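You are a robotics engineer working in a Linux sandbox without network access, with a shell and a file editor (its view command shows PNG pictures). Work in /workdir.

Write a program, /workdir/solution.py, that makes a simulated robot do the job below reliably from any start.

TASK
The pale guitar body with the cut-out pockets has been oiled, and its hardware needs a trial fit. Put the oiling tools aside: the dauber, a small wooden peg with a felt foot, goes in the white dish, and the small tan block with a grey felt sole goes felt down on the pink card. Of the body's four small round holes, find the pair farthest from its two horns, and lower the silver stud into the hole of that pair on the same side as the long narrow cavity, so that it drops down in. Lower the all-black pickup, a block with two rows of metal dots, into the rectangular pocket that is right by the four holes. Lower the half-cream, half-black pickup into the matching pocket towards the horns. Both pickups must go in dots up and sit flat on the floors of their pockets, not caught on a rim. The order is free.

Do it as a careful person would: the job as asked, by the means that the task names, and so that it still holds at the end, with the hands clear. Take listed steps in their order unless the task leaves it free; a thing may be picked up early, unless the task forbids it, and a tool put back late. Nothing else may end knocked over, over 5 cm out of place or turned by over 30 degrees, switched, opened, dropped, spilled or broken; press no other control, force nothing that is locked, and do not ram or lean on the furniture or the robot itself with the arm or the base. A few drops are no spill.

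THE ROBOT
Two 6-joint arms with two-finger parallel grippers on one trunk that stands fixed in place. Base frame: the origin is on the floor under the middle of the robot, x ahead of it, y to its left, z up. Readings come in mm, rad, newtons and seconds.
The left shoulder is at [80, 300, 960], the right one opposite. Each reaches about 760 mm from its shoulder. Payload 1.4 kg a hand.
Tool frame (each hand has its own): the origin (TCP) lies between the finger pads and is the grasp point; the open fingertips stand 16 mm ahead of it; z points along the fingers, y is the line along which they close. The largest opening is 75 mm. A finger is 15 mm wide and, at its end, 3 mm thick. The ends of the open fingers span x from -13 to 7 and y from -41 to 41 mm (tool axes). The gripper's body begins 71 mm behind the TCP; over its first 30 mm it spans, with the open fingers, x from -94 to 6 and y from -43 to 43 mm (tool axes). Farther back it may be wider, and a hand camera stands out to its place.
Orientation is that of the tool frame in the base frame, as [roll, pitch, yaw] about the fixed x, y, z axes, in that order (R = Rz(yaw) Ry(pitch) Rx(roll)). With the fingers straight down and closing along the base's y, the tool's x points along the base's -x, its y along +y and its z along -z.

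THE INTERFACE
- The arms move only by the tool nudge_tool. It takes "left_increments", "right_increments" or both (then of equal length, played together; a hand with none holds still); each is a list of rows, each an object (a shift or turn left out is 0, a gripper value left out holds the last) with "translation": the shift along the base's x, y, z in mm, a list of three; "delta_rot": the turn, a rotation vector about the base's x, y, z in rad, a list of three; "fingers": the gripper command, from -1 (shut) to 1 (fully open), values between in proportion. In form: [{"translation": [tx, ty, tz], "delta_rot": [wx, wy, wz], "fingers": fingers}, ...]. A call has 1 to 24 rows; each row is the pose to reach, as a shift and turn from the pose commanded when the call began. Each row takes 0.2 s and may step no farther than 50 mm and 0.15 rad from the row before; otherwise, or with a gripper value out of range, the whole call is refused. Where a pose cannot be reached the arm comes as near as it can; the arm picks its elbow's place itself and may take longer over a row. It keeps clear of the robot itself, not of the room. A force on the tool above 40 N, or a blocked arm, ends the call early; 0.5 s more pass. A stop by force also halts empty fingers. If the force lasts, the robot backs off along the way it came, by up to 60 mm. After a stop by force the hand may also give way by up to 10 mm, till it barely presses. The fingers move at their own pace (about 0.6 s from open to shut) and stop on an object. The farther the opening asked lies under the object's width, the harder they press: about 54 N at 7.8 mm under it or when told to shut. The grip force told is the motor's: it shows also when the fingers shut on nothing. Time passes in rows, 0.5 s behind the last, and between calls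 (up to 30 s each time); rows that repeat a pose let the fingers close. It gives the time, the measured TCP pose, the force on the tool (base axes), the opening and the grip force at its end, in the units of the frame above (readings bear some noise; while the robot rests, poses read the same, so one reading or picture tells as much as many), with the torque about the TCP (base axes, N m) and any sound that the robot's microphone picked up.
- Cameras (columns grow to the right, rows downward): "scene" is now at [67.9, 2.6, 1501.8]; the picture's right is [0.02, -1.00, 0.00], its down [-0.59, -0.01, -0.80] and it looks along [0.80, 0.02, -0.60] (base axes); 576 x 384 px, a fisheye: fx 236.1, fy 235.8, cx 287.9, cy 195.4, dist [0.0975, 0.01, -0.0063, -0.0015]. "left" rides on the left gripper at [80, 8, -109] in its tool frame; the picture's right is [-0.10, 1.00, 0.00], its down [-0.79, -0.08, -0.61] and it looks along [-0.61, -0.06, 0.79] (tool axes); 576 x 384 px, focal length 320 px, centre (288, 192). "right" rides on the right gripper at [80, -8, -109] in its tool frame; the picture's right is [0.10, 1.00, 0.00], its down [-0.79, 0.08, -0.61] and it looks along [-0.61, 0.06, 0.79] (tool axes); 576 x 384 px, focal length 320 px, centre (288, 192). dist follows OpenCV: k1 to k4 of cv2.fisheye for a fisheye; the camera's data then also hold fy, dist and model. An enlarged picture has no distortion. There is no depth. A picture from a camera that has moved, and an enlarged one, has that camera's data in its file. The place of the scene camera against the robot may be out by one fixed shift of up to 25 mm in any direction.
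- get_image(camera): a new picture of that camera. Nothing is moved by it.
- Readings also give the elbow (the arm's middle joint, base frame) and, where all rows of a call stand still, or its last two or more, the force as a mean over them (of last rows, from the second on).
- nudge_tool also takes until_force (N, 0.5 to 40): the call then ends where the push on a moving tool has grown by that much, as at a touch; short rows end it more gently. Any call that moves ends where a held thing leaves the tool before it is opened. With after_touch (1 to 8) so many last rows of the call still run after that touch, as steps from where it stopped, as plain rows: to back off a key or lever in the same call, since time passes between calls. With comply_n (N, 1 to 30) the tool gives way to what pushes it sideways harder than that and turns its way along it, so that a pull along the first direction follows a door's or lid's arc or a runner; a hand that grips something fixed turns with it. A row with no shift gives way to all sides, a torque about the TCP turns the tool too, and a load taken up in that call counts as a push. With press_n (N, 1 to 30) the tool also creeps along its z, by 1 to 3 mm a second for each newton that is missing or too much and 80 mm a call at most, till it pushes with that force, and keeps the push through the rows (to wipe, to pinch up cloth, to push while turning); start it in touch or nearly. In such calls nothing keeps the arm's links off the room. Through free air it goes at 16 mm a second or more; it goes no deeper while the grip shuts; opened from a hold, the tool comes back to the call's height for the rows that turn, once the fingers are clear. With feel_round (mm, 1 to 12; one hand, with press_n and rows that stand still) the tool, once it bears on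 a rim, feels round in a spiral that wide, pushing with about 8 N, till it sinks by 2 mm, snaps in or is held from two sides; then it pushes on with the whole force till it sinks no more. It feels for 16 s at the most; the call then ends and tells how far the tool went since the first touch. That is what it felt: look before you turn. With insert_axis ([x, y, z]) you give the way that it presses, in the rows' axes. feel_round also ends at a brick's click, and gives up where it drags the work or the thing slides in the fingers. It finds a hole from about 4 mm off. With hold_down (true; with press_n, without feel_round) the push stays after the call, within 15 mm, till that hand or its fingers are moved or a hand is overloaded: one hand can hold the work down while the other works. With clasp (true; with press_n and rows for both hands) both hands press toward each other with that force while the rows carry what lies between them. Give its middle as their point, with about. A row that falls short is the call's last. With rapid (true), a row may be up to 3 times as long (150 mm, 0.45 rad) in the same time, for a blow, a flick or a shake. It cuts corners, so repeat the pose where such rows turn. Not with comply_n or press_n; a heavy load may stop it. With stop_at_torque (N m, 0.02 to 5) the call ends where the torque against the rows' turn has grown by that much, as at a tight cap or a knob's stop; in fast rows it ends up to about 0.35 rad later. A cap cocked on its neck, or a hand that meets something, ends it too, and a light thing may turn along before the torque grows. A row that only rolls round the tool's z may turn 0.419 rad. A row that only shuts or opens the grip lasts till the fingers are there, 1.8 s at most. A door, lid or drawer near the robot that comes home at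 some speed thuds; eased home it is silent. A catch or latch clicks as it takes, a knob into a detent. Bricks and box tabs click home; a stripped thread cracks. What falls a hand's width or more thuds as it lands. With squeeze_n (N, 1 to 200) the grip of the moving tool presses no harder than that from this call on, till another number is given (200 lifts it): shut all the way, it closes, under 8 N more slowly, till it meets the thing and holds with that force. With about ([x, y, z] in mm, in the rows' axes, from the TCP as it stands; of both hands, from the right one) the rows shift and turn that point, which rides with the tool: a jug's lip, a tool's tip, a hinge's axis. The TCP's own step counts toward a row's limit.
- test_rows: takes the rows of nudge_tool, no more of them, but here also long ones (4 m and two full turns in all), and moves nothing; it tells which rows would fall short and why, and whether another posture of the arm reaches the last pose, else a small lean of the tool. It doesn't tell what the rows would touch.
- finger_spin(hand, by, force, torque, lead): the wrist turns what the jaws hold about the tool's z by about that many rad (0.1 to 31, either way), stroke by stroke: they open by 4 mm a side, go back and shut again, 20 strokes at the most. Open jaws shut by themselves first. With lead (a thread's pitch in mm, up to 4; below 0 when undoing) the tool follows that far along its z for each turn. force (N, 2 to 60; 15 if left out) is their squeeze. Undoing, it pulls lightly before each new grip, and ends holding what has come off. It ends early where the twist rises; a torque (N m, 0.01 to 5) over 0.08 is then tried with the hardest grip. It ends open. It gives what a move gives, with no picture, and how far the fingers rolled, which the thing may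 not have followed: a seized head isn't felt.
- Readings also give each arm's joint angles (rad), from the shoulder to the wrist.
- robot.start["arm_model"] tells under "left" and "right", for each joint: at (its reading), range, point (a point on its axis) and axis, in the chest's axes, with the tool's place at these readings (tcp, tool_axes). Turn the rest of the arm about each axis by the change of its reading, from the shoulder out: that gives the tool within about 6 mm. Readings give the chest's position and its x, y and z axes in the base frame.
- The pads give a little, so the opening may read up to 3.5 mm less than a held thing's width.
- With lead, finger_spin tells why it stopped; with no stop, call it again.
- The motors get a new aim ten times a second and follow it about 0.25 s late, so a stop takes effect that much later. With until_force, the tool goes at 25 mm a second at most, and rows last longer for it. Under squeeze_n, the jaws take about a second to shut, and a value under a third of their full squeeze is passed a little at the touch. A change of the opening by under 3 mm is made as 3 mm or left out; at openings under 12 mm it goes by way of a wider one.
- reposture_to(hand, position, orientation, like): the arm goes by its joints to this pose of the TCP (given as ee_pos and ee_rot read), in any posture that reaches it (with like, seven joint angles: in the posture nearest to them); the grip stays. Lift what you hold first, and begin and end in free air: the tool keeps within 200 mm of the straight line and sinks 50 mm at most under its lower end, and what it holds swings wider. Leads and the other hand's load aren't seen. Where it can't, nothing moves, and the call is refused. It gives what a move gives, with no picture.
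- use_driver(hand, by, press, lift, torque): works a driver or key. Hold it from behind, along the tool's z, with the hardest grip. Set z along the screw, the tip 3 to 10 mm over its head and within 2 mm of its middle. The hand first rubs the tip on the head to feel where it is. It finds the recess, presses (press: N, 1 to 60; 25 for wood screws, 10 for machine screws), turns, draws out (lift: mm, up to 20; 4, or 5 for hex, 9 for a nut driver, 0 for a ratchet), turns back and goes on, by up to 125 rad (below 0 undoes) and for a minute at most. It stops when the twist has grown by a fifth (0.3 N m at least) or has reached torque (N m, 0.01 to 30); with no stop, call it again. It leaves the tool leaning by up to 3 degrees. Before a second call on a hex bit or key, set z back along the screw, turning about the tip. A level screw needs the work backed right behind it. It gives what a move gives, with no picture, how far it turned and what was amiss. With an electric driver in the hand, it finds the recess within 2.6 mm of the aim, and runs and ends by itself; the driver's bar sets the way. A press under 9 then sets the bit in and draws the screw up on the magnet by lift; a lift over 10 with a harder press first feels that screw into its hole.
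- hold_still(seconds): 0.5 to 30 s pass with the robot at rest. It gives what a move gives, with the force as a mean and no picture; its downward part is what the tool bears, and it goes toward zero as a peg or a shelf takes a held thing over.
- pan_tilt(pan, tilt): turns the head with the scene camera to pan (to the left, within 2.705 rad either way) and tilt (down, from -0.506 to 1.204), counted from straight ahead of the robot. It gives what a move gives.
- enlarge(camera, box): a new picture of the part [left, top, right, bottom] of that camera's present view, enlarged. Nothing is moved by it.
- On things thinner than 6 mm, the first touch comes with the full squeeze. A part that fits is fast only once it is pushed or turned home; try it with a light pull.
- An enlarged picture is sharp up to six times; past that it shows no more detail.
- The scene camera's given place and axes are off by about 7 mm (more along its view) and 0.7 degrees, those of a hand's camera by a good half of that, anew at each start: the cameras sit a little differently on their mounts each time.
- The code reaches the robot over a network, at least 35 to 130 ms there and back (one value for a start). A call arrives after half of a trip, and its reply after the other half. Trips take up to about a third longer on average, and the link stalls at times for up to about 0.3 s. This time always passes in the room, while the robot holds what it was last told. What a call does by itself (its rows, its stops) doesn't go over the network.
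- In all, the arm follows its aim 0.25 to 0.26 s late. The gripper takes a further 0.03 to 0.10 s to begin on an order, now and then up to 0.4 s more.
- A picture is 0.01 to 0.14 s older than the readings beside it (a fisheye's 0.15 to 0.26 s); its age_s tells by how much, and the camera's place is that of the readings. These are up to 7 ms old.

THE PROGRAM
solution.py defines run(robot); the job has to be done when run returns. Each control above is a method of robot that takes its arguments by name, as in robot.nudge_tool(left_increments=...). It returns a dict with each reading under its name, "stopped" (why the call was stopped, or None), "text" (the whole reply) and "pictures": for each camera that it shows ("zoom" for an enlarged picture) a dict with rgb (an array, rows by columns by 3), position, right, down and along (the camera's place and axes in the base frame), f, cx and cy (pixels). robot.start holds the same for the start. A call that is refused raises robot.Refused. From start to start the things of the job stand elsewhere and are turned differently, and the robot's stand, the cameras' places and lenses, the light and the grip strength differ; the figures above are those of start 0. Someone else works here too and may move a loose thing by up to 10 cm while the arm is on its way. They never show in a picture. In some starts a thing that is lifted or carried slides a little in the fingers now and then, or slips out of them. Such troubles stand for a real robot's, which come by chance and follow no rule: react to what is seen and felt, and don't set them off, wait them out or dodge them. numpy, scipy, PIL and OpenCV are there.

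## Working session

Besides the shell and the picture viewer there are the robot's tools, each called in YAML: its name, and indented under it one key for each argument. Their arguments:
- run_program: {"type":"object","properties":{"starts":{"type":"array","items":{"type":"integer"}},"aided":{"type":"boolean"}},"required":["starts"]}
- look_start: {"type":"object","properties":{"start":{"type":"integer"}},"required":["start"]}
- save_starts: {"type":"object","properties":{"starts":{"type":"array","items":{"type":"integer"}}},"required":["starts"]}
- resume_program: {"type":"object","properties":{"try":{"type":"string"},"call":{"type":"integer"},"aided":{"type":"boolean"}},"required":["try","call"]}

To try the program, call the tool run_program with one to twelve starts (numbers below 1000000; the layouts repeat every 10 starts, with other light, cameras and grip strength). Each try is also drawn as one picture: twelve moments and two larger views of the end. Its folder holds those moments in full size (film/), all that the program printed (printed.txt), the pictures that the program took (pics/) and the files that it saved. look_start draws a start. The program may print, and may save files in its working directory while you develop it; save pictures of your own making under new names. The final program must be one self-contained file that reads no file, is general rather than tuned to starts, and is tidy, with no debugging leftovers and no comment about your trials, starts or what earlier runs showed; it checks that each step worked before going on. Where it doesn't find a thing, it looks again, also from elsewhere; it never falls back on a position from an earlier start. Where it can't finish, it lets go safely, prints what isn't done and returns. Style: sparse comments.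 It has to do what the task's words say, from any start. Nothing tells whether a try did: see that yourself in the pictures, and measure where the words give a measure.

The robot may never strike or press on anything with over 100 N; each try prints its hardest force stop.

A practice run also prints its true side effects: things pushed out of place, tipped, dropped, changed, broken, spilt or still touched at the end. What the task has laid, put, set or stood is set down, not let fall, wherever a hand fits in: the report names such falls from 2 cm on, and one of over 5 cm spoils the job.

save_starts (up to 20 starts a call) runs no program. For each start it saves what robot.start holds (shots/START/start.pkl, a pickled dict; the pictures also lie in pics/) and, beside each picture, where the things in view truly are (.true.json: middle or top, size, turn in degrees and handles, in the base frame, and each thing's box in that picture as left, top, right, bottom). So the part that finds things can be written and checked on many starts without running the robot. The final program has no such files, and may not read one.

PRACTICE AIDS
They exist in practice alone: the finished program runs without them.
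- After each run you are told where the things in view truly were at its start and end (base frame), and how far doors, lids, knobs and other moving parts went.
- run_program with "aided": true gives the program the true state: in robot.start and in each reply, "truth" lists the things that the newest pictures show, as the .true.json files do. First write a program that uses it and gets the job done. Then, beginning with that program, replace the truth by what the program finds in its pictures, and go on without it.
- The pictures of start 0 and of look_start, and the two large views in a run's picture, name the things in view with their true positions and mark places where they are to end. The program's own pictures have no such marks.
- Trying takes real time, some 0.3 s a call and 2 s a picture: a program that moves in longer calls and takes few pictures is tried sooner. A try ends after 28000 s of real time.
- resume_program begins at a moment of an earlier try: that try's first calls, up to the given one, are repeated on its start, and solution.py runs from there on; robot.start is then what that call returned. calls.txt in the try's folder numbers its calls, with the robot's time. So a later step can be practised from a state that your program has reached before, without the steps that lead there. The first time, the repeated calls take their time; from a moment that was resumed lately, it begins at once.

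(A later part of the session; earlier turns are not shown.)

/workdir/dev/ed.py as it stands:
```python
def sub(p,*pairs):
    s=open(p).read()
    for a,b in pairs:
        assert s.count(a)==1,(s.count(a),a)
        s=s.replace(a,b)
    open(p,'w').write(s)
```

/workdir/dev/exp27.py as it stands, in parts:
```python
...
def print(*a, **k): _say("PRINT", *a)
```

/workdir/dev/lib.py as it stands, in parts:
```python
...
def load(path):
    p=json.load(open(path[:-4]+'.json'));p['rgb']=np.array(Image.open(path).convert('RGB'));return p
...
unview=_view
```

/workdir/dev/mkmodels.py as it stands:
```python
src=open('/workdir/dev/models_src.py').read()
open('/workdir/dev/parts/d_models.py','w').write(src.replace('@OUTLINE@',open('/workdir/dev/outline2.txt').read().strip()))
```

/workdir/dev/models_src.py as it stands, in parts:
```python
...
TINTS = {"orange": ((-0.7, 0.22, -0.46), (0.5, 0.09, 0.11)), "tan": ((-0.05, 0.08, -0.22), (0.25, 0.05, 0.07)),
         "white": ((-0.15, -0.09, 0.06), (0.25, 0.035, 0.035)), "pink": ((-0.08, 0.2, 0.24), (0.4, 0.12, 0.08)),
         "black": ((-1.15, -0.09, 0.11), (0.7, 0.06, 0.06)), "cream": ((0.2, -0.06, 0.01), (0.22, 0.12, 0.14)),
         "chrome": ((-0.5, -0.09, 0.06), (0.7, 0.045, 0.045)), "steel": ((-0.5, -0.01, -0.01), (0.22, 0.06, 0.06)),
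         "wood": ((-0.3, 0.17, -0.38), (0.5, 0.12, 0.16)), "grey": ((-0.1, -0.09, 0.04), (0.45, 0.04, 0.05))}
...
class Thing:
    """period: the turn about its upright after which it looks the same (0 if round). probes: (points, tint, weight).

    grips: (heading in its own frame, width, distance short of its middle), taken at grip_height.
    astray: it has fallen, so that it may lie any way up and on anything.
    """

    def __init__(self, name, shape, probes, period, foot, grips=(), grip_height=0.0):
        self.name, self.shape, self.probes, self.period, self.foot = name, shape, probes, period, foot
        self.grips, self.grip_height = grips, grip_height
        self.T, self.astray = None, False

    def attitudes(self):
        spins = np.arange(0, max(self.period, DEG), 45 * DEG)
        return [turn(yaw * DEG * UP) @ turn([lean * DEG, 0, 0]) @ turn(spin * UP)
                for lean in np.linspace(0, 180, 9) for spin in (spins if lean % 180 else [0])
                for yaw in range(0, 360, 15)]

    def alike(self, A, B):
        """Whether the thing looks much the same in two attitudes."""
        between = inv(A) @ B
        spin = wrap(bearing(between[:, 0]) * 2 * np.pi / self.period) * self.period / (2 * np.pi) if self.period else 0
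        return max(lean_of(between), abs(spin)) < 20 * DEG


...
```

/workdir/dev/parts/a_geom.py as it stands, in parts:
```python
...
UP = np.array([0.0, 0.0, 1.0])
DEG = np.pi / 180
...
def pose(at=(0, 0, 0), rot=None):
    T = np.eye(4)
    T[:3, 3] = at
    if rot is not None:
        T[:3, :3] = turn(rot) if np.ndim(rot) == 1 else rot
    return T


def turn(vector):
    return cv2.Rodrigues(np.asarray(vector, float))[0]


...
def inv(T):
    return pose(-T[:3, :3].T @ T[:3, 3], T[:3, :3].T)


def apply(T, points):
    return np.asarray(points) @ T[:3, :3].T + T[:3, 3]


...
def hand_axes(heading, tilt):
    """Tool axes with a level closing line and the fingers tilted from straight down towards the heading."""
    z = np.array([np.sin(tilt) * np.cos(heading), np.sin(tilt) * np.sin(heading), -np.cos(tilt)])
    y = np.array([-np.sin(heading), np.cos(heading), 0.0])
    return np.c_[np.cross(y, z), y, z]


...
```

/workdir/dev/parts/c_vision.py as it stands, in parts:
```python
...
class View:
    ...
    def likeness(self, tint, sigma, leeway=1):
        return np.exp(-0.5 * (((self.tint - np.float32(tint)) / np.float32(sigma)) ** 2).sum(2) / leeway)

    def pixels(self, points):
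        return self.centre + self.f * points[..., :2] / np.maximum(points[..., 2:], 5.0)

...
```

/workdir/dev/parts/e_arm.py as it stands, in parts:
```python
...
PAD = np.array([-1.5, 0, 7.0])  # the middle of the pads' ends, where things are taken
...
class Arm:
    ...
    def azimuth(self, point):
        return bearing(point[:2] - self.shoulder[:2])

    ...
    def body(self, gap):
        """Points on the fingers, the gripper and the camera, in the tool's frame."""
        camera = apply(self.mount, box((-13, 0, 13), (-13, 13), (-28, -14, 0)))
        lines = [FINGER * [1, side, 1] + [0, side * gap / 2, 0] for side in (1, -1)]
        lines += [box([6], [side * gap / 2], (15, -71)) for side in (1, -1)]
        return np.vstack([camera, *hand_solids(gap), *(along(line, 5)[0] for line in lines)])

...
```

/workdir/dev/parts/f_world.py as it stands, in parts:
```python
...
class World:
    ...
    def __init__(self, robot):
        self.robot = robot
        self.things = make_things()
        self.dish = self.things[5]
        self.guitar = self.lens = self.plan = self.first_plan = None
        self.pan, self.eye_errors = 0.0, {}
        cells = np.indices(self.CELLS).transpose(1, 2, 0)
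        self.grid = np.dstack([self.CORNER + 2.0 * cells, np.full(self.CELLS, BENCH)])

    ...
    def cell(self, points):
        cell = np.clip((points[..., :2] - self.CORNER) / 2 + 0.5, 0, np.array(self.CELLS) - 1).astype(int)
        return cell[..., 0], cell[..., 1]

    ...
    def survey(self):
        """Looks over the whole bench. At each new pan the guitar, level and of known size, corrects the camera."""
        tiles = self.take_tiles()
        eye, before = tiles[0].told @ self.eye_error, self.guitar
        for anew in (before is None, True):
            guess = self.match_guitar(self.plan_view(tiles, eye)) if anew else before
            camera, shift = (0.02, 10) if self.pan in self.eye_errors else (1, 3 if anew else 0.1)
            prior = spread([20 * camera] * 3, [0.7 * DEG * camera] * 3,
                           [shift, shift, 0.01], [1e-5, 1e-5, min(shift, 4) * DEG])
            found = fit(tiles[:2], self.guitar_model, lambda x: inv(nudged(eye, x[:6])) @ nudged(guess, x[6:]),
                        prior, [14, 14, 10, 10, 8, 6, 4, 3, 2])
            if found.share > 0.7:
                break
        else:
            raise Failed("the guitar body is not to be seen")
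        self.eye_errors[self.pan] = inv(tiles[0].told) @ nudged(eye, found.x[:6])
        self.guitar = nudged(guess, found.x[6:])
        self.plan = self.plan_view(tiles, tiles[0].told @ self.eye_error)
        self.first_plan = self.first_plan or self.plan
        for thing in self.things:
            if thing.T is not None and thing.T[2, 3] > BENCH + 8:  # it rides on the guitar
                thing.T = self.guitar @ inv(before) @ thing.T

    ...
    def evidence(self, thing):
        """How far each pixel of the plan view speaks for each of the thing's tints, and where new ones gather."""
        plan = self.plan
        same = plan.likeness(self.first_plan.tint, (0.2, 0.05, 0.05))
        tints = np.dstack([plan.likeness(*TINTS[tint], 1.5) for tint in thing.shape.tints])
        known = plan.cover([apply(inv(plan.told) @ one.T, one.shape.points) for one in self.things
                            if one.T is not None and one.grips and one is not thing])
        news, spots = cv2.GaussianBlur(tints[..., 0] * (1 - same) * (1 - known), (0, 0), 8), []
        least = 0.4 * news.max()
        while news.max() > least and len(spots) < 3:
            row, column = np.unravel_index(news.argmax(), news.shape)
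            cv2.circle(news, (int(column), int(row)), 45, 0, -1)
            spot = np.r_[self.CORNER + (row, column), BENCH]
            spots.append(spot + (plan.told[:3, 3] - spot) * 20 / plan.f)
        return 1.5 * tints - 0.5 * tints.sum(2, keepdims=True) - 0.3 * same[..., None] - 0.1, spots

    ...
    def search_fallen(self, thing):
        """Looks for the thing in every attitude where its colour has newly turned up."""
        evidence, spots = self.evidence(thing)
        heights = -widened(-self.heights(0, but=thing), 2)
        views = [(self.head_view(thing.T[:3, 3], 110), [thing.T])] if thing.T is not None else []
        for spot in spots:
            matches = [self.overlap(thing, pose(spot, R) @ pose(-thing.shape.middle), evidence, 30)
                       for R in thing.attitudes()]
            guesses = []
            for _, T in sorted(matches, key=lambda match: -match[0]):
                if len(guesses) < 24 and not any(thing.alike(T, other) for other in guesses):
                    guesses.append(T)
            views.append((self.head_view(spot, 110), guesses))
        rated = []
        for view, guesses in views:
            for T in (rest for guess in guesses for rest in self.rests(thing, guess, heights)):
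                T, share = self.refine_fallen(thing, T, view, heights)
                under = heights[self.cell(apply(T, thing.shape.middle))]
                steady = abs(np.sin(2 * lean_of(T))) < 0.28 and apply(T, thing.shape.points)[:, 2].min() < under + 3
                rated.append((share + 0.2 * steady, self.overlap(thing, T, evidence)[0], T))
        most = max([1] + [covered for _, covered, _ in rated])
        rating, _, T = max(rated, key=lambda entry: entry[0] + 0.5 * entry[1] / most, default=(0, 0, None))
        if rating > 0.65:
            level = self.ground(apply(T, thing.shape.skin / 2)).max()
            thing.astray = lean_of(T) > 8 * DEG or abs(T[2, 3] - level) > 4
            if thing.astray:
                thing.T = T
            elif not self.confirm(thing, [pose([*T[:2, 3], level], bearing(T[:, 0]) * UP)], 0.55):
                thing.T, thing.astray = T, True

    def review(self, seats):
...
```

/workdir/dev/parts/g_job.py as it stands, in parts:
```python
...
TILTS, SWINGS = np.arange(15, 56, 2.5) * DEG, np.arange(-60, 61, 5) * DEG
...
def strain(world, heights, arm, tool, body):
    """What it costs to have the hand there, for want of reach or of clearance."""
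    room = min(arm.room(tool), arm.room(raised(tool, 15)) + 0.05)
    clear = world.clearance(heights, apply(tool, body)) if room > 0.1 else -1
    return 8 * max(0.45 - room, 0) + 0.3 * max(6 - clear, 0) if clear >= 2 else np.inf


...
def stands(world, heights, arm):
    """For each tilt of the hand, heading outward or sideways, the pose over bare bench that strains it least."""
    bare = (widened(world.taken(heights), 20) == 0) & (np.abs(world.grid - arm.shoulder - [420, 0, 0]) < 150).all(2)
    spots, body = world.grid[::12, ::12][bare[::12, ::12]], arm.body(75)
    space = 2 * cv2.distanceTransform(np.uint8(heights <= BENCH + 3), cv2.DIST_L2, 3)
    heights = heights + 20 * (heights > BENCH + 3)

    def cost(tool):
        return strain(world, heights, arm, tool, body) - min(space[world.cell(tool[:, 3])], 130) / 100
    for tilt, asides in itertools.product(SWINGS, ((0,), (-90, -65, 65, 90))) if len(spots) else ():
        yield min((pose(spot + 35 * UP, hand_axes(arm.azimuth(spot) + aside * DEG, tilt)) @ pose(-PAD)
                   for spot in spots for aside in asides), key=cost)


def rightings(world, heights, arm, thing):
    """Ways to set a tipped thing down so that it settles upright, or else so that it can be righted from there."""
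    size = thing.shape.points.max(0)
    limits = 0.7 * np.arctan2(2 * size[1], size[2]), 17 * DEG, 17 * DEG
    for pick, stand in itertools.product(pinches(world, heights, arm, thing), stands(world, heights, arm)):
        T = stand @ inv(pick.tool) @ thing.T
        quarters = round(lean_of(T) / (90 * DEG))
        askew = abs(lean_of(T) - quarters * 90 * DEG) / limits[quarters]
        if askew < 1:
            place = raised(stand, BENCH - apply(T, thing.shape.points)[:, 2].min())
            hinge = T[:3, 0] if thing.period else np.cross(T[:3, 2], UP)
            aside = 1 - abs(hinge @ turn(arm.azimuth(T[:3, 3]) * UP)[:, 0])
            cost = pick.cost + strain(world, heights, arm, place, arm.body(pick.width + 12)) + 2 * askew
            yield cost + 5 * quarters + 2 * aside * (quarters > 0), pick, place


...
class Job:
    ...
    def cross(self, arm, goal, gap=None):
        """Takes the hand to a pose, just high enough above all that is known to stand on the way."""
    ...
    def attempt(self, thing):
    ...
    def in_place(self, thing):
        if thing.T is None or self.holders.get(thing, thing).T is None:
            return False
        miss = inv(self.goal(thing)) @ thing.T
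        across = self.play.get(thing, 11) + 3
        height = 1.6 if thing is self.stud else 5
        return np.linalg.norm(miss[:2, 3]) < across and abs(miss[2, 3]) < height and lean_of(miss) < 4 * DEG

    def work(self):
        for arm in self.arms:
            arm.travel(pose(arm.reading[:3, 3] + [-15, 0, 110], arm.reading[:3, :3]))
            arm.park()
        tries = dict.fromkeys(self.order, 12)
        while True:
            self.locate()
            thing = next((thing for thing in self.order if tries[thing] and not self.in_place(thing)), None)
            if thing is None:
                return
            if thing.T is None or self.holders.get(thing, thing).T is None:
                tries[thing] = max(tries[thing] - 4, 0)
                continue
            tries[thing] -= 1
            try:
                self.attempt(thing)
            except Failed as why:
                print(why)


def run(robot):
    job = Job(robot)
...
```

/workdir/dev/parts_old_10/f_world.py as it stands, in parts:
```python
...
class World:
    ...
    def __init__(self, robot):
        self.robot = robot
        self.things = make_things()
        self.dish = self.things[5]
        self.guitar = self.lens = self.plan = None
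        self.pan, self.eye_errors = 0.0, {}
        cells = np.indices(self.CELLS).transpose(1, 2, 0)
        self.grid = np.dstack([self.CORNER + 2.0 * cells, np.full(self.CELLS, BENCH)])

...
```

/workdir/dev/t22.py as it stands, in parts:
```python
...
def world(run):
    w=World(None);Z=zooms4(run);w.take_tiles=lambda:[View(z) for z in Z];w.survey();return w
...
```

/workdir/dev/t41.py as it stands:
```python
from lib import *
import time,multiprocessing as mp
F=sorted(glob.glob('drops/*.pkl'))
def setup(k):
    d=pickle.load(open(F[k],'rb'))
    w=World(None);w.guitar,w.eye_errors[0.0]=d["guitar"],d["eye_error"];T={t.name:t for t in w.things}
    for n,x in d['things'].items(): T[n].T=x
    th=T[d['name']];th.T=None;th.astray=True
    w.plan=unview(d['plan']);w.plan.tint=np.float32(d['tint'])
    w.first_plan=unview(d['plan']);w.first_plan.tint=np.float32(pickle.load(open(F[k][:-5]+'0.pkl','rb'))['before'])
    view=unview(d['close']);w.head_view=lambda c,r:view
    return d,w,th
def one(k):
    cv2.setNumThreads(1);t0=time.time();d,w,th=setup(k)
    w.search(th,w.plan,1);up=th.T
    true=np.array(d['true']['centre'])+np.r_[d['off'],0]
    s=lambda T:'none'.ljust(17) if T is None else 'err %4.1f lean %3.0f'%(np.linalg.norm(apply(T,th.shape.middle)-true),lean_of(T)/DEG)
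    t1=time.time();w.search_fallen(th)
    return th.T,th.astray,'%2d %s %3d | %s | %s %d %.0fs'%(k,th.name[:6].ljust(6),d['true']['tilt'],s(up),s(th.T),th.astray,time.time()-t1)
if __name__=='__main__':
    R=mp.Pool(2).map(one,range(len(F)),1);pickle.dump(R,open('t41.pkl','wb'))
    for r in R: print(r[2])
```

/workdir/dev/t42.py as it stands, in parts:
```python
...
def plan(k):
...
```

```bash
cd /workdir/dev; python3 - <<'E'
from ed import sub
sub('models_src.py',
('''    astray: it has fallen, so that it may lie any way up and on anything.
''','''    astray: it has fallen, so that it may lie any way up and on anything. plan: the last plan view that showed it.
'''),
('self.T, self.astray = None, False','self.T, self.astray, self.plan = None, False, None'))
sub('parts/f_world.py',
('self.plan = self.first_plan = None','self.plan = None'),
('''        self.first_plan = self.first_plan or self.plan
''',''),
('plan.likeness(self.first_plan.tint,','plan.likeness(thing.plan.tint,'),
('(1 - same) * (1 - known)','(1 - same) * (1 - 0.5 * known)'),
('least = 0.4 * news.max()','least = max(0.4 * news.max(), NEWS)'),
('''                    if thing.astray:
                        self.search_fallen(thing)
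                if thing.T is not None:
                    missing.remove(thing)
''','''                    if thing.astray and thing.plan and not pan:
                        self.search_fallen(thing)
                if thing.T is not None:
                    thing.plan = thing.plan if pan else self.plan
                    missing.remove(thing)
'''))
sub('parts/g_job.py',
('''    def cost(tool):
        return strain(world, heights, arm, tool, body) - min(space[world.cell(tool[:, 3])], 130) / 100
    for tilt, asides in itertools.product(SWINGS, ((0,), (-90, -65, 65, 90))) if len(spots) else ():
        yield min((pose(spot + 35 * UP, hand_axes(arm.azimuth(spot) + aside * DEG, tilt)) @ pose(-PAD)
                   for spot in spots for aside in asides), key=cost)
''','''    def rated(spot, aside, tilt):
        tool = pose(spot + 35 * UP, hand_axes(arm.azimuth(spot) + aside * DEG, tilt)) @ pose(-PAD)
        return strain(world, heights, arm, tool, body), tool
    cramps = [min(rated(spot, 0, 50 * DEG)[0], 2) - min(space[world.cell(spot)], 130) / 100 for spot in spots]
    for tilt, aside in itertools.product(SWINGS, (0, -65, 65, -90, 90)) if cramps else ():
        costs, tools = zip(*(rated(spot, aside, tilt) for spot in spots))
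        if min(costs) < np.inf:
            yield tools[np.add(costs, cramps).argmin()]
'''),
('For each tilt of the hand, heading outward or sideways, the pose over bare bench that strains it least.',
 'For each tilt and heading of the hand, the pose over bare bench that strains it least.'),
('''            hinge = T[:3, 0] if thing.period else np.cross(T[:3, 2], UP)
            aside = 1 - abs(hinge @ turn(arm.azimuth(T[:3, 3]) * UP)[:, 0])
            cost = pick.cost + strain(world, heights, arm, place, arm.body(pick.width + 12)) + 2 * askew
            yield cost + 5 * quarters + 2 * aside * (quarters > 0), pick, place
''','''            outward = turn(arm.azimuth(T[:3, 3]) * UP)[:, 0] @ T[:3, :3]
            ahead = 0, 6.5 + 2 * outward[2], 10 + 2 * abs(outward[0])  # it is best righted with its foot outward
            cost = pick.cost + strain(world, heights, arm, place, arm.body(pick.width + 12)) + 2 * askew
            yield cost + ahead[quarters], pick, place
'''),
('''            thing = next((thing for thing in self.order if tries[thing] and not self.in_place(thing)), None)
''','''            thing = next((thing for thing in self.order if tries[thing] > 0 and not self.in_place(thing)), None)
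'''),
('tries[thing] = max(tries[thing] - 4, 0)','tries[thing] -= 6'),
('''                self.attempt(thing)
            except Failed as why:
                print(why)
''','''                self.attempt(thing)
            except Failed as why:  # there may be a way once the others are gone
                print(why)
                tries[thing] -= 2
                self.order.sort(key=lambda one: one is thing)
'''))
sub('t41.py',("w.first_plan=unview(d['plan']);w.first_plan.tint=np.float32(pickle.load(open(F[k][:-5]+'0.pkl','rb'))['before'])","th.plan=unview(d['plan']);th.plan.tint=np.float32(d['before'])"))
E
python3 mkmodels.py; cat > t43.py <<'E'
from t41 import *
for k in range(len(F)):
    d,w,th=setup(k);plan=w.plan
    same = plan.likeness(th.plan.tint, (0.2, 0.05, 0.05))
    true=np.array(d['true']['centre'])+np.r_[d['off'],0];px=plan.pixels(apply(inv(plan.told),true))
    out=[]
    for tint in (th.shape.tints[0],):
        news=cv2.GaussianBlur(plan.likeness(*TINTS[tint],1.5)*(1-same),(0,0),8)
        m=np.zeros(news.shape,np.uint8);cv2.circle(m,tuple(int(v) for v in px),45,1,-1)
        out.append('%.2f/%.2f'%(news[m>0].max(),news[m==0].max()))
    print(k,th.name[:4],d['true']['tilt'],*out,end=' | ')
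E
python3 t43.py
```

```text
0 daub 0 0.33/0.16 | 1 felt 0 0.70/0.34 | 2 blac 90 0.67/0.39 | 3 stud 0 0.28/0.08 | 4 daub 96 0.73/0.10 | 5 felt 90 0.79/0.14 | 6 crea 0 0.64/0.14 | 7 blac 90 0.71/0.39 | 8 stud 86 0.46/0.07 | 9 daub 0 0.66/0.19 | 10 felt 0 0.69/0.29 | 11 blac 0 0.75/0.29 | 12 stud 86 0.25/0.08 | 13 daub 96 0.71/0.10 | 14 felt 180 0.53/0.23 | 15 crea 0 0.19/0.13 | 16 stud 0 0.28/0.56 | 17 daub 0 0.65/0.19 | 18 felt 0 0.72/0.18 | 19 blac 180 0.26/0.10 | 20 stud 0 0.27/0.04 | 21 daub 0 0.70/0.35 | 22 felt 0 0.69/0.31 | 23 crea 0 0.65/0.39 | 24 blac 0 0.86/0.30 | 25 stud 83 0.45/0.07 | 26 daub 60 0.75/0.19 | 27 crea 0 0.56/0.16 | 28 blac 180 0.35/0.12 | 29 daub 0 0.30/0.12 | 30 felt 154 0.19/0.18 | 31 blac 90 0.62/0.33 | 32 stud 48 0.31/0.16 | 
```

```bash
cd /workdir/dev; ls; wc -l parts/*.py; grep -n NEWS parts/*.py
```

```text
__pycache__
ba0.pkl
ba1.pkl
ba2.pkl
ba_guitar.py
ba_guitar2.py
build.sh
cams.pkl
drop.py
drops
ed.py
ex.py
exp1.py
exp10.py
exp11.py
exp12.py
exp13.py
exp14.py
exp15.py
exp16.py
exp17.py
exp18.py
exp19.py
exp2.py
exp20.py
exp21.py
exp22.py
exp23.py
exp24.py
exp25.py
exp26.py
exp27.py
exp3.py
exp4.py
exp5.py
exp6.py
exp7.py
exp8.py
exp9.py
expc.py
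eyes.pkl
fall0.pkl
fall0.py
final_v1.py
final_v2.py
finger_ba.py
fr1.py
fr2.py
fr3.py
fr4.pkl
fr4.py
fr5.py
fr6.py
h1.pkl
h2.pkl
h3.pkl
h4.pkl
h5.pkl
h6.pkl
kin0.py
last_solution.py
lib.py
mkmodels.py
mkplans.py
models_src.py
mont.py
norm_guitar.py
outline.txt
outline2.txt
parts
parts_old_1
parts_old_10
parts_old_11
parts_old_2
parts_old_3
parts_old_4
parts_old_5
parts_old_6
parts_old_7
parts_old_8
parts_old_9
plans
plot.py
reg.py
s2.sh
show.py
summ.py
sw.pkl
sw2.pkl
t1.py
t10.py
t11.py
t12.py
t13.py
t14.py
t15.py
t16.py
t17.py
t18.py
t19.py
t2.py
t20.py
t21.py
t22.py
t23.py
t24.py
t25.py
t26.py
t27.py
t28.py
t29.py
t3.py
t30.py
t31.log
t31.out
t31.py
t32.py
t33.py
t34.py
t35.py
t36.py
t37.py
t38.py
t39.py
t4.py
t40.py
t41.pkl
t41.py
t42.py
t43.py
t5.py
t6.py
t7.py
t8.py
t9.py
tints.pkl
tracer.py
truth.pkl
v.png
vis0.py
  125 parts/a_geom.py
  219 parts/c_vision.py
  146 parts/d_models.py
  259 parts/e_arm.py
  436 parts/f_world.py
  530 parts/g_job.py
 1715 total
parts/f_world.py:217:        least = max(0.4 * news.max(), NEWS)
```

```bash
cd /workdir/dev; cat parts/f_world.py
```

```text
# ---------------------------------------------------------------- what stands where

class World:
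    """The bench as the head camera and the hand cameras see it."""

    CORNER, CELLS = np.array([320.0, -740.0]), (300, 740)  # the mapped area, 2 mm to the cell

    def __init__(self, robot):
        self.robot = robot
        self.things = make_things()
        self.dish = self.things[5]
        self.guitar = self.lens = self.plan = None
        self.pan, self.eye_errors = 0.0, {}
        cells = np.indices(self.CELLS).transpose(1, 2, 0)
        self.grid = np.dstack([self.CORNER + 2.0 * cells, np.full(self.CELLS, BENCH)])

    def ground(self, points):
        cell = np.clip(apply(inv(self.guitar), points)[..., :2] + 250.5, 0, 499).astype(int)
        return RELIEF[cell[..., 0], cell[..., 1]]

    def heights(self, margin, but=None):
        """Height map of the guitar and the known things, widened by the margin."""
        heights = self.ground(self.grid)
        for thing in self.things:
            if thing.T is not None and thing is not but:
                points = apply(thing.T, thing.shape.points)
                corners = ((points[:, :2] - self.CORNER)[:, ::-1] / 2).round().astype(np.int32)
                patch = cv2.fillConvexPoly(np.zeros_like(heights), cv2.convexHull(corners), points[:, 2].max())
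                heights = np.maximum(heights, patch)
        return widened(heights, margin / 2)

    def cell(self, points):
        cell = np.clip((points[..., :2] - self.CORNER) / 2 + 0.5, 0, np.array(self.CELLS) - 1).astype(int)
        return cell[..., 0], cell[..., 1]

    def taken(self, heights):
        """Map of where the bench is not bare."""
        tint = self.plan.sample(self.plan.tint, self.plan.pixels(apply(inv(self.plan.told), self.grid)))
        return np.uint8((np.abs(tint) > [0.45, 0.06, 0.08]).any(2) | (heights > BENCH + 1))

    def clearance(self, heights, points):
        return (points[..., 2] - heights[self.cell(points)]).min()

    def guitar_model(self, view, T):
        tall = [apply(thing.T, thing.shape.points) for thing in self.things if thing.T is not None]
        hidden = view.cover([apply(T @ inv(self.guitar), points) for points in tall if points[:, 2].max() > TOP + 3])
        return Edges(view, T, *GUITAR_EDGES, hidden)

    def model(self, thing, near, depth=np.inf):
        """A thing's edges up to that depth behind its middle, less those that are hidden while it is near that pose."""
        def edges(view, T):
            points, directions, shades = thing.shape.outline(view, T)
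            camera = T @ inv(near)
            eye, at = inv(camera)[:3, 3], apply(near, points)
            rays = at[:, None] + unit(eye - at)[:, None] * np.arange(5.0, 120, 4)[:, None]
            seen = (self.ground(rays) < rays[..., 2] + 1).all(1) & (points[:, :2] @ unit(inv(T)[:2, 3]) > -depth)
            if self.dish.T is not None and thing is not self.dish:
                wall = np.abs(np.linalg.norm(rays[..., :2] - self.dish.T[:2, 3], axis=2) - 35) < 3
                seen &= ~(wall & (rays[..., 2] < BENCH + DISH_HEIGHT)).any(1)
            nearer = np.linalg.norm((near[:3, 3] - eye)[:2]) - 15
            before = [apply(camera @ other.T, other.shape.points) for other in self.things
                      if other.T is not None and other is not thing and other.grips
                      and (np.linalg.norm((other.T[:3, 3] - eye)[:2]) < nearer or other.T[2, 3] > near[2, 3] + 1)]
            return Edges(view, T, points[seen], directions[seen], shades[seen], view.cover(before))
        return edges

    # ---- head camera

    @property
    def eye_error(self):
        return self.eye_errors.get(self.pan, np.eye(4))

    def aim_head(self, pan):
        self.pan = pan
        self.robot.pan_tilt(pan=pan, tilt=0.8)
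        self.lens = self.robot.get_image(camera="scene")["pictures"]["scene"]

    def head_view(self, centre, reach):
        """Enlarged picture of the head camera round a point."""
        lens = self.lens
        eye = View(lens).told @ self.eye_error
        seen = apply(inv(eye), centre)
        K = np.array([[lens["f"], 0, lens["cx"]], [0, lens["fy"], lens["cy"]], [0, 0, 1]])
        middle = cv2.fisheye.distortPoints((seen[:2] / seen[2]).reshape(1, 1, 2), K, np.array(lens["dist"]))[0, 0]
        half = max(1.05 * lens["f"] * reach / np.linalg.norm(seen), 36)
        middle = np.clip(middle, half, np.array(lens["rgb"].shape[1::-1]) - half)
        reply = self.robot.enlarge(camera="scene", box=[int(v) for v in np.r_[middle - half, middle + half]])
        return View(reply["pictures"]["zoom"])

    def take_tiles(self):
        return [self.head_view(np.array([580.0, y, BENCH]), 270) for y in (-150, 150, -480, 480)]

    def plan_view(self, tiles, eye):
        """The tiles joined into one picture that looks straight down, a millimetre of bench to the pixel."""
        strips = []
        for first in range(0, 2 * self.CELLS[0] + 60, 60):
            x, y = np.mgrid[first:first + 60, :2 * self.CELLS[1]] + self.CORNER[:, None, None]
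            seen = apply(inv(eye), np.dstack([x, y, np.full(x.shape, BENCH)]))
            total, weights = 0, 1e-6
            for tile in tiles:
                pixels = tile.pixels(seen)
                inset = np.clip(np.minimum(pixels, tile.size - 1 - pixels).min(-1), 0, None)
                weight = (inset * (tile.sample(tile.hidden, pixels) == 0))[..., None] ** 4
                total, weights = total + weight * tile.sample(tile.rgb, pixels), weights + weight
            strips.append(np.uint8(total / weights + 0.5))
        cy, cx = eye[:2, 3] - self.CORNER + 0.5
        view = View({"rgb": np.vstack(strips), "f": eye[2, 3] - BENCH, "cx": cx, "cy": cy, "position": eye[:3, 3],
                     "right": [0, 1, 0], "down": [1, 0, 0], "along": [0, 0, -1]})
        view.hidden = widened(np.uint8(~view.rgb.any(2)), 3)
        view.measure_tints(np.s_[140:420:4, 140:-140:4])
        return view

    def match_guitar(self, plan):
        """Rough pose of the guitar, from sliding and turning its outline over the plan view."""
        cells = self.grid[::2, ::2] + [0, 0, TOP - BENCH]
        light = plan.sample(cv2.GaussianBlur(plan.tint[..., 0], (0, 0), 4), plan.pixels(apply(inv(plan.told), cells)))
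        slope = np.dstack(np.gradient(light))
        slope = cv2.GaussianBlur(slope / (np.linalg.norm(slope, axis=2, keepdims=True) + 0.03), (0, 0), 1.2)
        slope = np.pad(slope, ((60, 60), (60, 60), (0, 0)))
        matches = []
        for yaw in np.arange(0, 360, 4) * DEG:
            points, directions = (part @ turn(yaw * UP).T for part in GUITAR_EDGES[:2])
            pattern = np.zeros((121, 121, 2), np.float32)
            np.add.at(pattern, tuple((points[:, :2].T / 4 + 60.5).astype(int)), np.cross(directions, UP)[:, :2])
            merit = cv2.matchTemplate(slope, pattern, cv2.TM_CCORR)
            matches.append((merit.max(), pose(cells[np.unravel_index(merit.argmax(), merit.shape)], yaw * UP)))
        return max(matches, key=lambda match: match[0])[1]

    def survey(self):
        """Looks over the whole bench. At each new pan the guitar, level and of known size, corrects the camera."""
        tiles = self.take_tiles()
        eye, before = tiles[0].told @ self.eye_error, self.guitar
        for anew in (before is None, True):
            guess = self.match_guitar(self.plan_view(tiles, eye)) if anew else before
            camera, shift = (0.02, 10) if self.pan in self.eye_errors else (1, 3 if anew else 0.1)
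            prior = spread([20 * camera] * 3, [0.7 * DEG * camera] * 3,
                           [shift, shift, 0.01], [1e-5, 1e-5, min(shift, 4) * DEG])
            found = fit(tiles[:2], self.guitar_model, lambda x: inv(nudged(eye, x[:6])) @ nudged(guess, x[6:]),
                        prior, [14, 14, 10, 10, 8, 6, 4, 3, 2])
            if found.share > 0.7:
                break
        else:
            raise Failed("the guitar body is not to be seen")
        self.eye_errors[self.pan] = inv(tiles[0].told) @ nudged(eye, found.x[:6])
        self.guitar = nudged(guess, found.x[6:])
        self.plan = self.plan_view(tiles, tiles[0].told @ self.eye_error)
        for thing in self.things:
            if thing.T is not None and thing.T[2, 3] > BENCH + 8:  # it rides on the guitar
                thing.T = self.guitar @ inv(before) @ thing.T

    def candidates(self, thing, plan, leeway):
        """Poses at which the plan view has the thing's colours, the likeliest first."""
        step = 1 if thing.foot < 10 else 2
        spots = np.dstack([self.grid[..., :2], widened(self.ground(self.grid), thing.foot / 2)])[::step, ::step]
        seen = apply(inv(plan.told), spots).astype(np.float32)
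        turns = [turn(yaw * UP) for yaw in np.arange(0, max(thing.period, DEG), 15 * DEG)]
        merit = np.zeros((len(turns), *spots.shape[:2]), np.float32)
        for points, tint, weight in thing.probes:
            likeness = plan.likeness(*TINTS[tint], leeway if weight > 0 else 1)
            for k, R in enumerate(turns):
                for offset in np.float32(points @ R.T @ plan.told[:3, :3]):
                    merit[k] += weight / len(points) * plan.sample(likeness, plan.pixels(seen + offset))
        best, found = merit.max(0), []
        for _ in range(16):
            at = np.unravel_index(best.argmax(), best.shape)
            found.append((best[at], pose(spots[at], turns[merit[(slice(None), *at)].argmax()])))
            best[np.linalg.norm(spots[..., :2] - spots[at][:2], axis=2) < 11] = -1
        return found

    def refine(self, thing, T, view, eye, reach=6):
        """The thing's pose on its support near T, and the share of its edges that the view shows there."""
        scale = view.f / np.linalg.norm(T[:3, 3] - eye[:3, 3])
        prior = spread([reach, reach, 0.1], [1e-4, 1e-4, 8 * DEG if thing.period else 1e-4])
        problem = [view], self.model(thing, T), lambda x: inv(eye) @ nudged(T, x), prior
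        fits = [fit(*problem, NEAR[4:])]
        fits += [fit(*problem, NEAR[2:], (int(reach * scale) + 2, 2), np.r_[np.zeros(5), yaw * DEG])
                 for yaw in ((0, 6, -6) if thing.period else (0,))]
        found = max(fits, key=lambda one: one.hits)
        return nudged(T, found.x), found.share * (found.hits > 12)

    def inspect(self, thing, T, arm):
        if arm:
            return self.refine(thing, T, self.hand_view(arm, apply(T, 2 * thing.shape.points)), arm.tool @ arm.mount)
        view = self.head_view(T[:3, 3], 90)
        return self.refine(thing, T, view, view.told @ self.eye_error)

    def search(self, thing, plan, leeway, arm=None):
        others = [one.T for one in self.things if one is not thing and one.T is not None and one.grips and thing.grips]
        rated = []
        for merit, T in self.candidates(thing, plan, leeway):
            T, share = self.refine(thing, T, plan, plan.told)
            if merit > 0.2 and share > 0.4 and all(np.linalg.norm((T - other)[:3, 3]) > 19 for other in others):
                rated.append((merit + 2 * share, T))
        rated.sort(key=lambda entry: -entry[0])
        guesses = [T for rating, T in rated if rating > rated[0][0] - 0.45]
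        return self.confirm(thing, guesses, 0.75 if arm else 0.6, arm)

    def confirm(self, thing, guesses, least, arm=None):
        """Sets the thing's pose by the guess that a close look, with the head's or a hand's camera, bears out best."""
        thing.T = None
        for guess in guesses:
            T, share = self.inspect(thing, guess, arm) if least < 0.93 else (None, 0)
            if share > least:
                thing.T, least = T, share + 0.08
        return thing.T is not None

    def evidence(self, thing):
        """How far each pixel of the plan view speaks for each of the thing's tints, and where new ones gather."""
        plan = self.plan
        same = plan.likeness(thing.plan.tint, (0.2, 0.05, 0.05))
        tints = np.dstack([plan.likeness(*TINTS[tint], 1.5) for tint in thing.shape.tints])
        known = plan.cover([apply(inv(plan.told) @ one.T, one.shape.points) for one in self.things
                            if one.T is not None and one.grips and one is not thing])
        news, spots = cv2.GaussianBlur(tints[..., 0] * (1 - same) * (1 - 0.5 * known), (0, 0), 8), []
        least = max(0.4 * news.max(), NEWS)
        while news.max() > least and len(spots) < 3:
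            row, column = np.unravel_index(news.argmax(), news.shape)
            cv2.circle(news, (int(column), int(row)), 45, 0, -1)
            spot = np.r_[self.CORNER + (row, column), BENCH]
            spots.append(spot + (plan.told[:3, 3] - spot) * 20 / plan.f)
        return 1.5 * tints - 0.5 * tints.sum(2, keepdims=True) - 0.3 * same[..., None] - 0.1, spots

    def overlap(self, thing, T, evidence, reach=0):
        """How much of the evidence the thing covers at best within reach of T, and its pose then."""
        plan, seen = self.plan, inv(self.plan.told) @ T
        corner = plan.pixels(apply(seen, thing.shape.middle)).round() - 60
        patch = plan.sample(evidence, corner - reach + np.indices((121 + 2 * reach,) * 2).T)
        merit = cv2.matchTemplate(patch, thing.shape.stencil(plan, seen, corner, 121), cv2.TM_CCORR)
        shift = np.array(np.unravel_index(merit.argmax(), merit.shape)) - reach
        return merit.max(), pose(np.r_[shift * seen[2, 3] / plan.f, 0]) @ T

    def rests(self, thing, T, heights):
        """The poses on the head camera's line of sight through T at which the thing comes to lie on something."""
        ray = self.plan.told[:3, 3] - apply(T, thing.shape.middle)
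        skin = apply(T, thing.shape.skin)
        shifts = np.outer(np.arange(BENCH - 2, TOP + 40) - skin[:, 2].min(), ray / ray[2])
        free = np.array([self.clearance(heights, skin + shift) > -0.5 for shift in shifts])
        return [pose(shift) @ T for shift in shifts[1:][free[1:] & ~free[:-1]]]

    def refine_fallen(self, thing, T, view, heights):
        """The thing's pose near T in any attitude, and the share of its edges that the view shows there."""
        eye, middle = view.told @ self.eye_error, pose(thing.shape.middle)
        ray = unit(eye[:3, 3] - T[:3, 3])
        for depth, reaches in ((7, [12, 12] + NEAR[:-1]), (1.5, NEAR[4:])):
            prior = spread([3] * 3, [10 * DEG] * 3) + (depth ** 2 - 9) * np.outer(*[np.r_[ray, 0, 0, 0]] * 2)
            found = fit([view], self.model(thing, T), lambda x: inv(eye) @ nudged(T @ middle, x) @ inv(middle),
                        prior, reaches)
            T = nudged(T @ middle, found.x) @ inv(middle)
            T = min(self.rests(thing, T, heights), key=lambda rest: abs(rest[2, 3] - T[2, 3]), default=T)
        return T, found.share * (found.hits > 40)

    def search_fallen(self, thing):
        """Looks for the thing in every attitude where its colour has newly turned up."""
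        evidence, spots = self.evidence(thing)
        heights = -widened(-self.heights(0, but=thing), 2)
        views = [(self.head_view(thing.T[:3, 3], 110), [thing.T])] if thing.T is not None else []
        for spot in spots:
            matches = [self.overlap(thing, pose(spot, R) @ pose(-thing.shape.middle), evidence, 30)
                       for R in thing.attitudes()]
            guesses = []
            for _, T in sorted(matches, key=lambda match: -match[0]):
                if len(guesses) < 24 and not any(thing.alike(T, other) for other in guesses):
                    guesses.append(T)
            views.append((self.head_view(spot, 110), guesses))
        rated = []
        for view, guesses in views:
            for T in (rest for guess in guesses for rest in self.rests(thing, guess, heights)):
                T, share = self.refine_fallen(thing, T, view, heights)
                under = heights[self.cell(apply(T, thing.shape.middle))]
                steady = abs(np.sin(2 * lean_of(T))) < 0.28 and apply(T, thing.shape.points)[:, 2].min() < under + 3
                rated.append((share + 0.2 * steady, self.overlap(thing, T, evidence)[0], T))
        most = max([1] + [covered for _, covered, _ in rated])
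        rating, _, T = max(rated, key=lambda entry: entry[0] + 0.5 * entry[1] / most, default=(0, 0, None))
        if rating > 0.65:
            level = self.ground(apply(T, thing.shape.skin / 2)).max()
            thing.astray = lean_of(T) > 8 * DEG or abs(T[2, 3] - level) > 4
            if thing.astray:
                thing.T = T
            elif not self.confirm(thing, [pose([*T[:2, 3], level], bearing(T[:, 0]) * UP)], 0.55):
                thing.T, thing.astray = T, True

    def review(self, seats):
        """Finds each thing where it was or belongs, else anywhere on the bench, also with the head turned aside."""
        missing = list(self.things)
        for pan, leeway in ((0.0, 1), (0.3, 2), (-0.3, 4)):
            self.aim_head(pan)
            try:
                self.survey()
            except Failed as why:
                print(why)
                continue
            for thing in list(missing):
                known = [thing.T] if thing.T is not None else []
                seat = [self.guitar @ seats[thing]] if thing in seats else []
                sunk = known and seat and np.linalg.norm((known[0] - seat[0])[:3, 3]) < 8  # its outline lies in shadow
                least = 0.55 if sunk else 0.7
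                if not self.confirm(thing, known, least) and not self.confirm(thing, seat, 0.65):
                    self.search(thing, self.plan, leeway)
                    if thing.astray and thing.plan and not pan:
                        self.search_fallen(thing)
                if thing.T is not None:
                    thing.plan = thing.plan if pan else self.plan
                    missing.remove(thing)
            if not missing:
                return
        if self.guitar is None:
            raise Failed("there is no guitar body to work on")
        for thing in missing:
            thing.T = None

    # ---- hand cameras

    def hand_view(self, arm, points=None):
        """A picture of the hand's camera, enlarged round the points if there are any."""
        if points is None:
            view = View(self.robot.get_image(camera=arm.side)["pictures"][arm.side])
        else:
            pixels = arm.lens.pixels(apply(inv(arm.tool @ arm.mount), points))
            low, high = pixels.min(0), pixels.max(0)
            half = arm.lens.size / 2 * np.clip(((high - low + 36) / arm.lens.size).max(), 0.2, 1)
            middle = np.clip((low + high) / 2, half, arm.lens.size - half)
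            reply = self.robot.enlarge(camera=arm.side, box=[int(v) for v in np.r_[middle - half, middle + half]])
            view = View(reply["pictures"]["zoom"])
        view.hidden = view.cover([apply(inv(arm.mount), solid) for solid in hand_solids(arm.gap)], int(view.f / 120))
        return view

    def scout(self, arm, thing):
        """Searches the part of the bench that the hand's camera sees."""
        view = self.hand_view(arm)
        self.sight_guitar(arm, [view])
        return self.search(thing, self.plan_view([view], arm.tool @ arm.mount), 2, arm)

    def sight(self, arm, views, model, T, prior, reach):
        """Fits a model standing near T together with the arm's errors. Returns its pose, or None if it isn't there."""
        reading = views[0].told @ inv(arm.told_mount)
        arm.arrive(reading)
        corrected, screws, n = arm.corrector(reading), arm.screws(reading), len(arm.error)

        def search(cov, twist):
            return best_fit(views, model, lambda x: inv(corrected(arm.error + x[:n]) @ arm.mount) @ nudged(T, x[n:]),
                            block_diag(cov, prior), (reach, 3), np.r_[np.zeros(n - 6), twist, np.zeros(6)])
        found = search(arm.cov, np.zeros(6))
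        if found.share < 0.7:  # the wrist may have settled otherwise than it reads
            loose = screws * np.array([[0.2], [0.2], [0.3], [1.5], [1], [1]]) * DEG
            cov = arm.cov + block_diag(np.zeros((n - 6, n - 6)), loose.T @ loose + spread([3] * 3, [0] * 3))
            roll = np.r_[0, 0, 0, views[0].told[:3, 2]]
            twists = np.outer((0, 2, -2), screws[3]) if arm.calibrated else np.outer((3, -3, 6, -6), roll)
            other = max((search(cov, twist * DEG) for twist in twists), key=lambda result: result.hits)
            found = other if other.hits > 1.1 * found.hits else found
        if found.share < 0.55 or found.hits < 25:
            return None
        arm.error, arm.cov = arm.error + found.x[:n], found.cov[:n, :n]
        return nudged(T, found.x[n:])

    def sight_guitar(self, arm, views, reach=18):
        prior = spread([0.2] * 3, [0.05 * DEG] * 3)
        return self.sight(arm, views, self.guitar_model, self.guitar, prior, reach) is not None

    def sight_thing(self, arm, thing, view, reach):
        prior = spread([reach / 2, reach / 2, 0.5], [0.2 * DEG, 0.2 * DEG, 6 * DEG if thing.period else 1e-4])
        if thing.astray:
            prior = spread([reach / 2] * 3, [reach / 2 * DEG] * 3)
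        distance = np.linalg.norm(thing.T[:3, 3] - (arm.tool @ arm.mount)[:3, 3])
        T = self.sight(arm, [view], self.model(thing, thing.T), thing.T, prior, int(reach * view.f / distance))
        if T is None:
            return False
        level = pose([*T[:2, 3], thing.T[2, 3]], turn_between(thing.T, T)[2] * UP) @ pose(rot=thing.T[:3, :3])
        thing.T = T if thing.astray else level
        return True

    def sight_held(self, arm, view):
        """Measures how the thing lies in the fingers: between the pads it may slide down, and seldom swings."""
        thing, pivot = arm.held, pose(PAD)
        own = inv(pivot) @ arm.first_hold
        last = twist_between(pivot, arm.hold @ inv(own))
        down = np.r_[-arm.tool[2, :3], 0, 0, 0]
        grazing = thing.period and unit((inv(arm.hold) @ arm.mount)[:3, 3] - thing.grip_height * UP)[2] < 0.3
        model = self.model(thing, arm.tool @ arm.hold, 0 if grazing else np.inf)  # a far edge then blurs into the near
        problem = [view], model, lambda x: inv(arm.mount) @ nudged(pivot, x) @ own
        firm, loose = (spread([3, 0.5, 3], np.array([1.2, swing, 1.2]) * DEG) for swing in (0.15, 2))
        millimetre = int(view.f / 130)
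        fits = [fit(*problem, firm, [millimetre + 2] * 2 + NEAR[2:], start=last + slide * down)
                for slide in np.arange(-1.5, 10, 1.5)]
        fits.append(best_fit(*problem, loose, (8 * millimetre, 3), last))
        fits = [one for one in fits if one.share > 0.5 and one.hits > 25]
        if not fits:
            raise Failed(f"the {thing.name} does not lie in the fingers as it should")
        found = max(fits, key=lambda one: one.merit - min(np.linalg.norm((one.x - last)[:3]) / 25, 0.12)
                    - 0.03 * (one.x[4] / DEG) ** 2)
        arm.hold = nudged(pivot, found.x) @ own
        thing.T = arm.tool @ arm.hold

    def sight_swing(self, arm):
        """Measures how far a thing that hangs clear has swung between the pads."""
        thing, pivot = arm.held, pose(PAD)
        view = self.hand_view(arm, apply(thing.T, 1.1 * thing.shape.points))
        model, down = self.model(thing, thing.T), np.r_[-arm.tool[2, :3], 0, 0, 0]
        prior, reaches = spread([3, 0.5, 3], np.array([1.2, 0.15, 1.2]) * DEG), [int(view.f / 130) + 2] * 2 + NEAR[2:]
        rated = []
        for degrees, slide in itertools.product(range(-18, 19, 3), (-1.5, 0, 1.5, 3)):
            own = pose(rot=[0, degrees * DEG, 0]) @ inv(pivot) @ arm.first_hold
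            found = fit([view], model, lambda x: inv(arm.mount) @ nudged(pivot, x) @ own, prior, reaches,
                        start=slide * down)
            rated.append((found.merit - np.linalg.norm(found.x[:3]) / 50 - abs(degrees) / 250, own, found.x))
        _, own, x = max(rated, key=lambda entry: entry[0])
        arm.first_hold, arm.hold = pivot @ own, nudged(pivot, x) @ own
        thing.T = arm.tool @ arm.hold

    def sight_seated(self, arm, thing, play):
        """Measures how high and how level a thing lies in an opening that leaves it so much play."""
        view = self.hand_view(arm, apply(thing.T, 1.3 * thing.shape.points))
        self.sight_guitar(arm, [self.hand_view(arm), view])
        prior = spread([play, play, 3], [play * DEG] * 3)
        T = self.sight(arm, [view], self.model(thing, thing.T), thing.T, prior, int(view.f / 30))
        if T is not None:
            thing.T = T

    def calibrate(self, arm):
        """Finds the hand's camera against its own fingers, then the arm's errors against the guitar."""
        offset = self.guitar[:3, 3] - arm.shoulder
        at = arm.shoulder + unit(offset * [1, 1, 0]) * min(np.linalg.norm(offset[:2]) - 150, 470)
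        for height in (110, 80, 140):
            arm.move(arm.eased(pose([*at[:2], TOP + height], hand_axes(arm.azimuth(at), 25 * DEG))), gap=75)
            view = self.hand_view(arm)
            hidden, view.hidden = view.hidden, np.zeros_like(view.hidden)
            edges = finger_edges(arm.gap)
            found = fit([view], lambda v, T: Edges(v, T, *edges), lambda x: inv(nudged(arm.told_mount, x)),
                        spread([5] * 3, [0.4 * DEG] * 3), [20, 20, 14, 10, 8, 6, 4, 3, 2], (20, 2))
            if found.share > 0.6:
                arm.mount, view.hidden = nudged(arm.told_mount, found.x), hidden
                if self.sight_guitar(arm, [view], 66):
                    arm.calibrated = True
                    return
        raise Failed(f"the {arm.side} hand's camera does not find its bearings")
```

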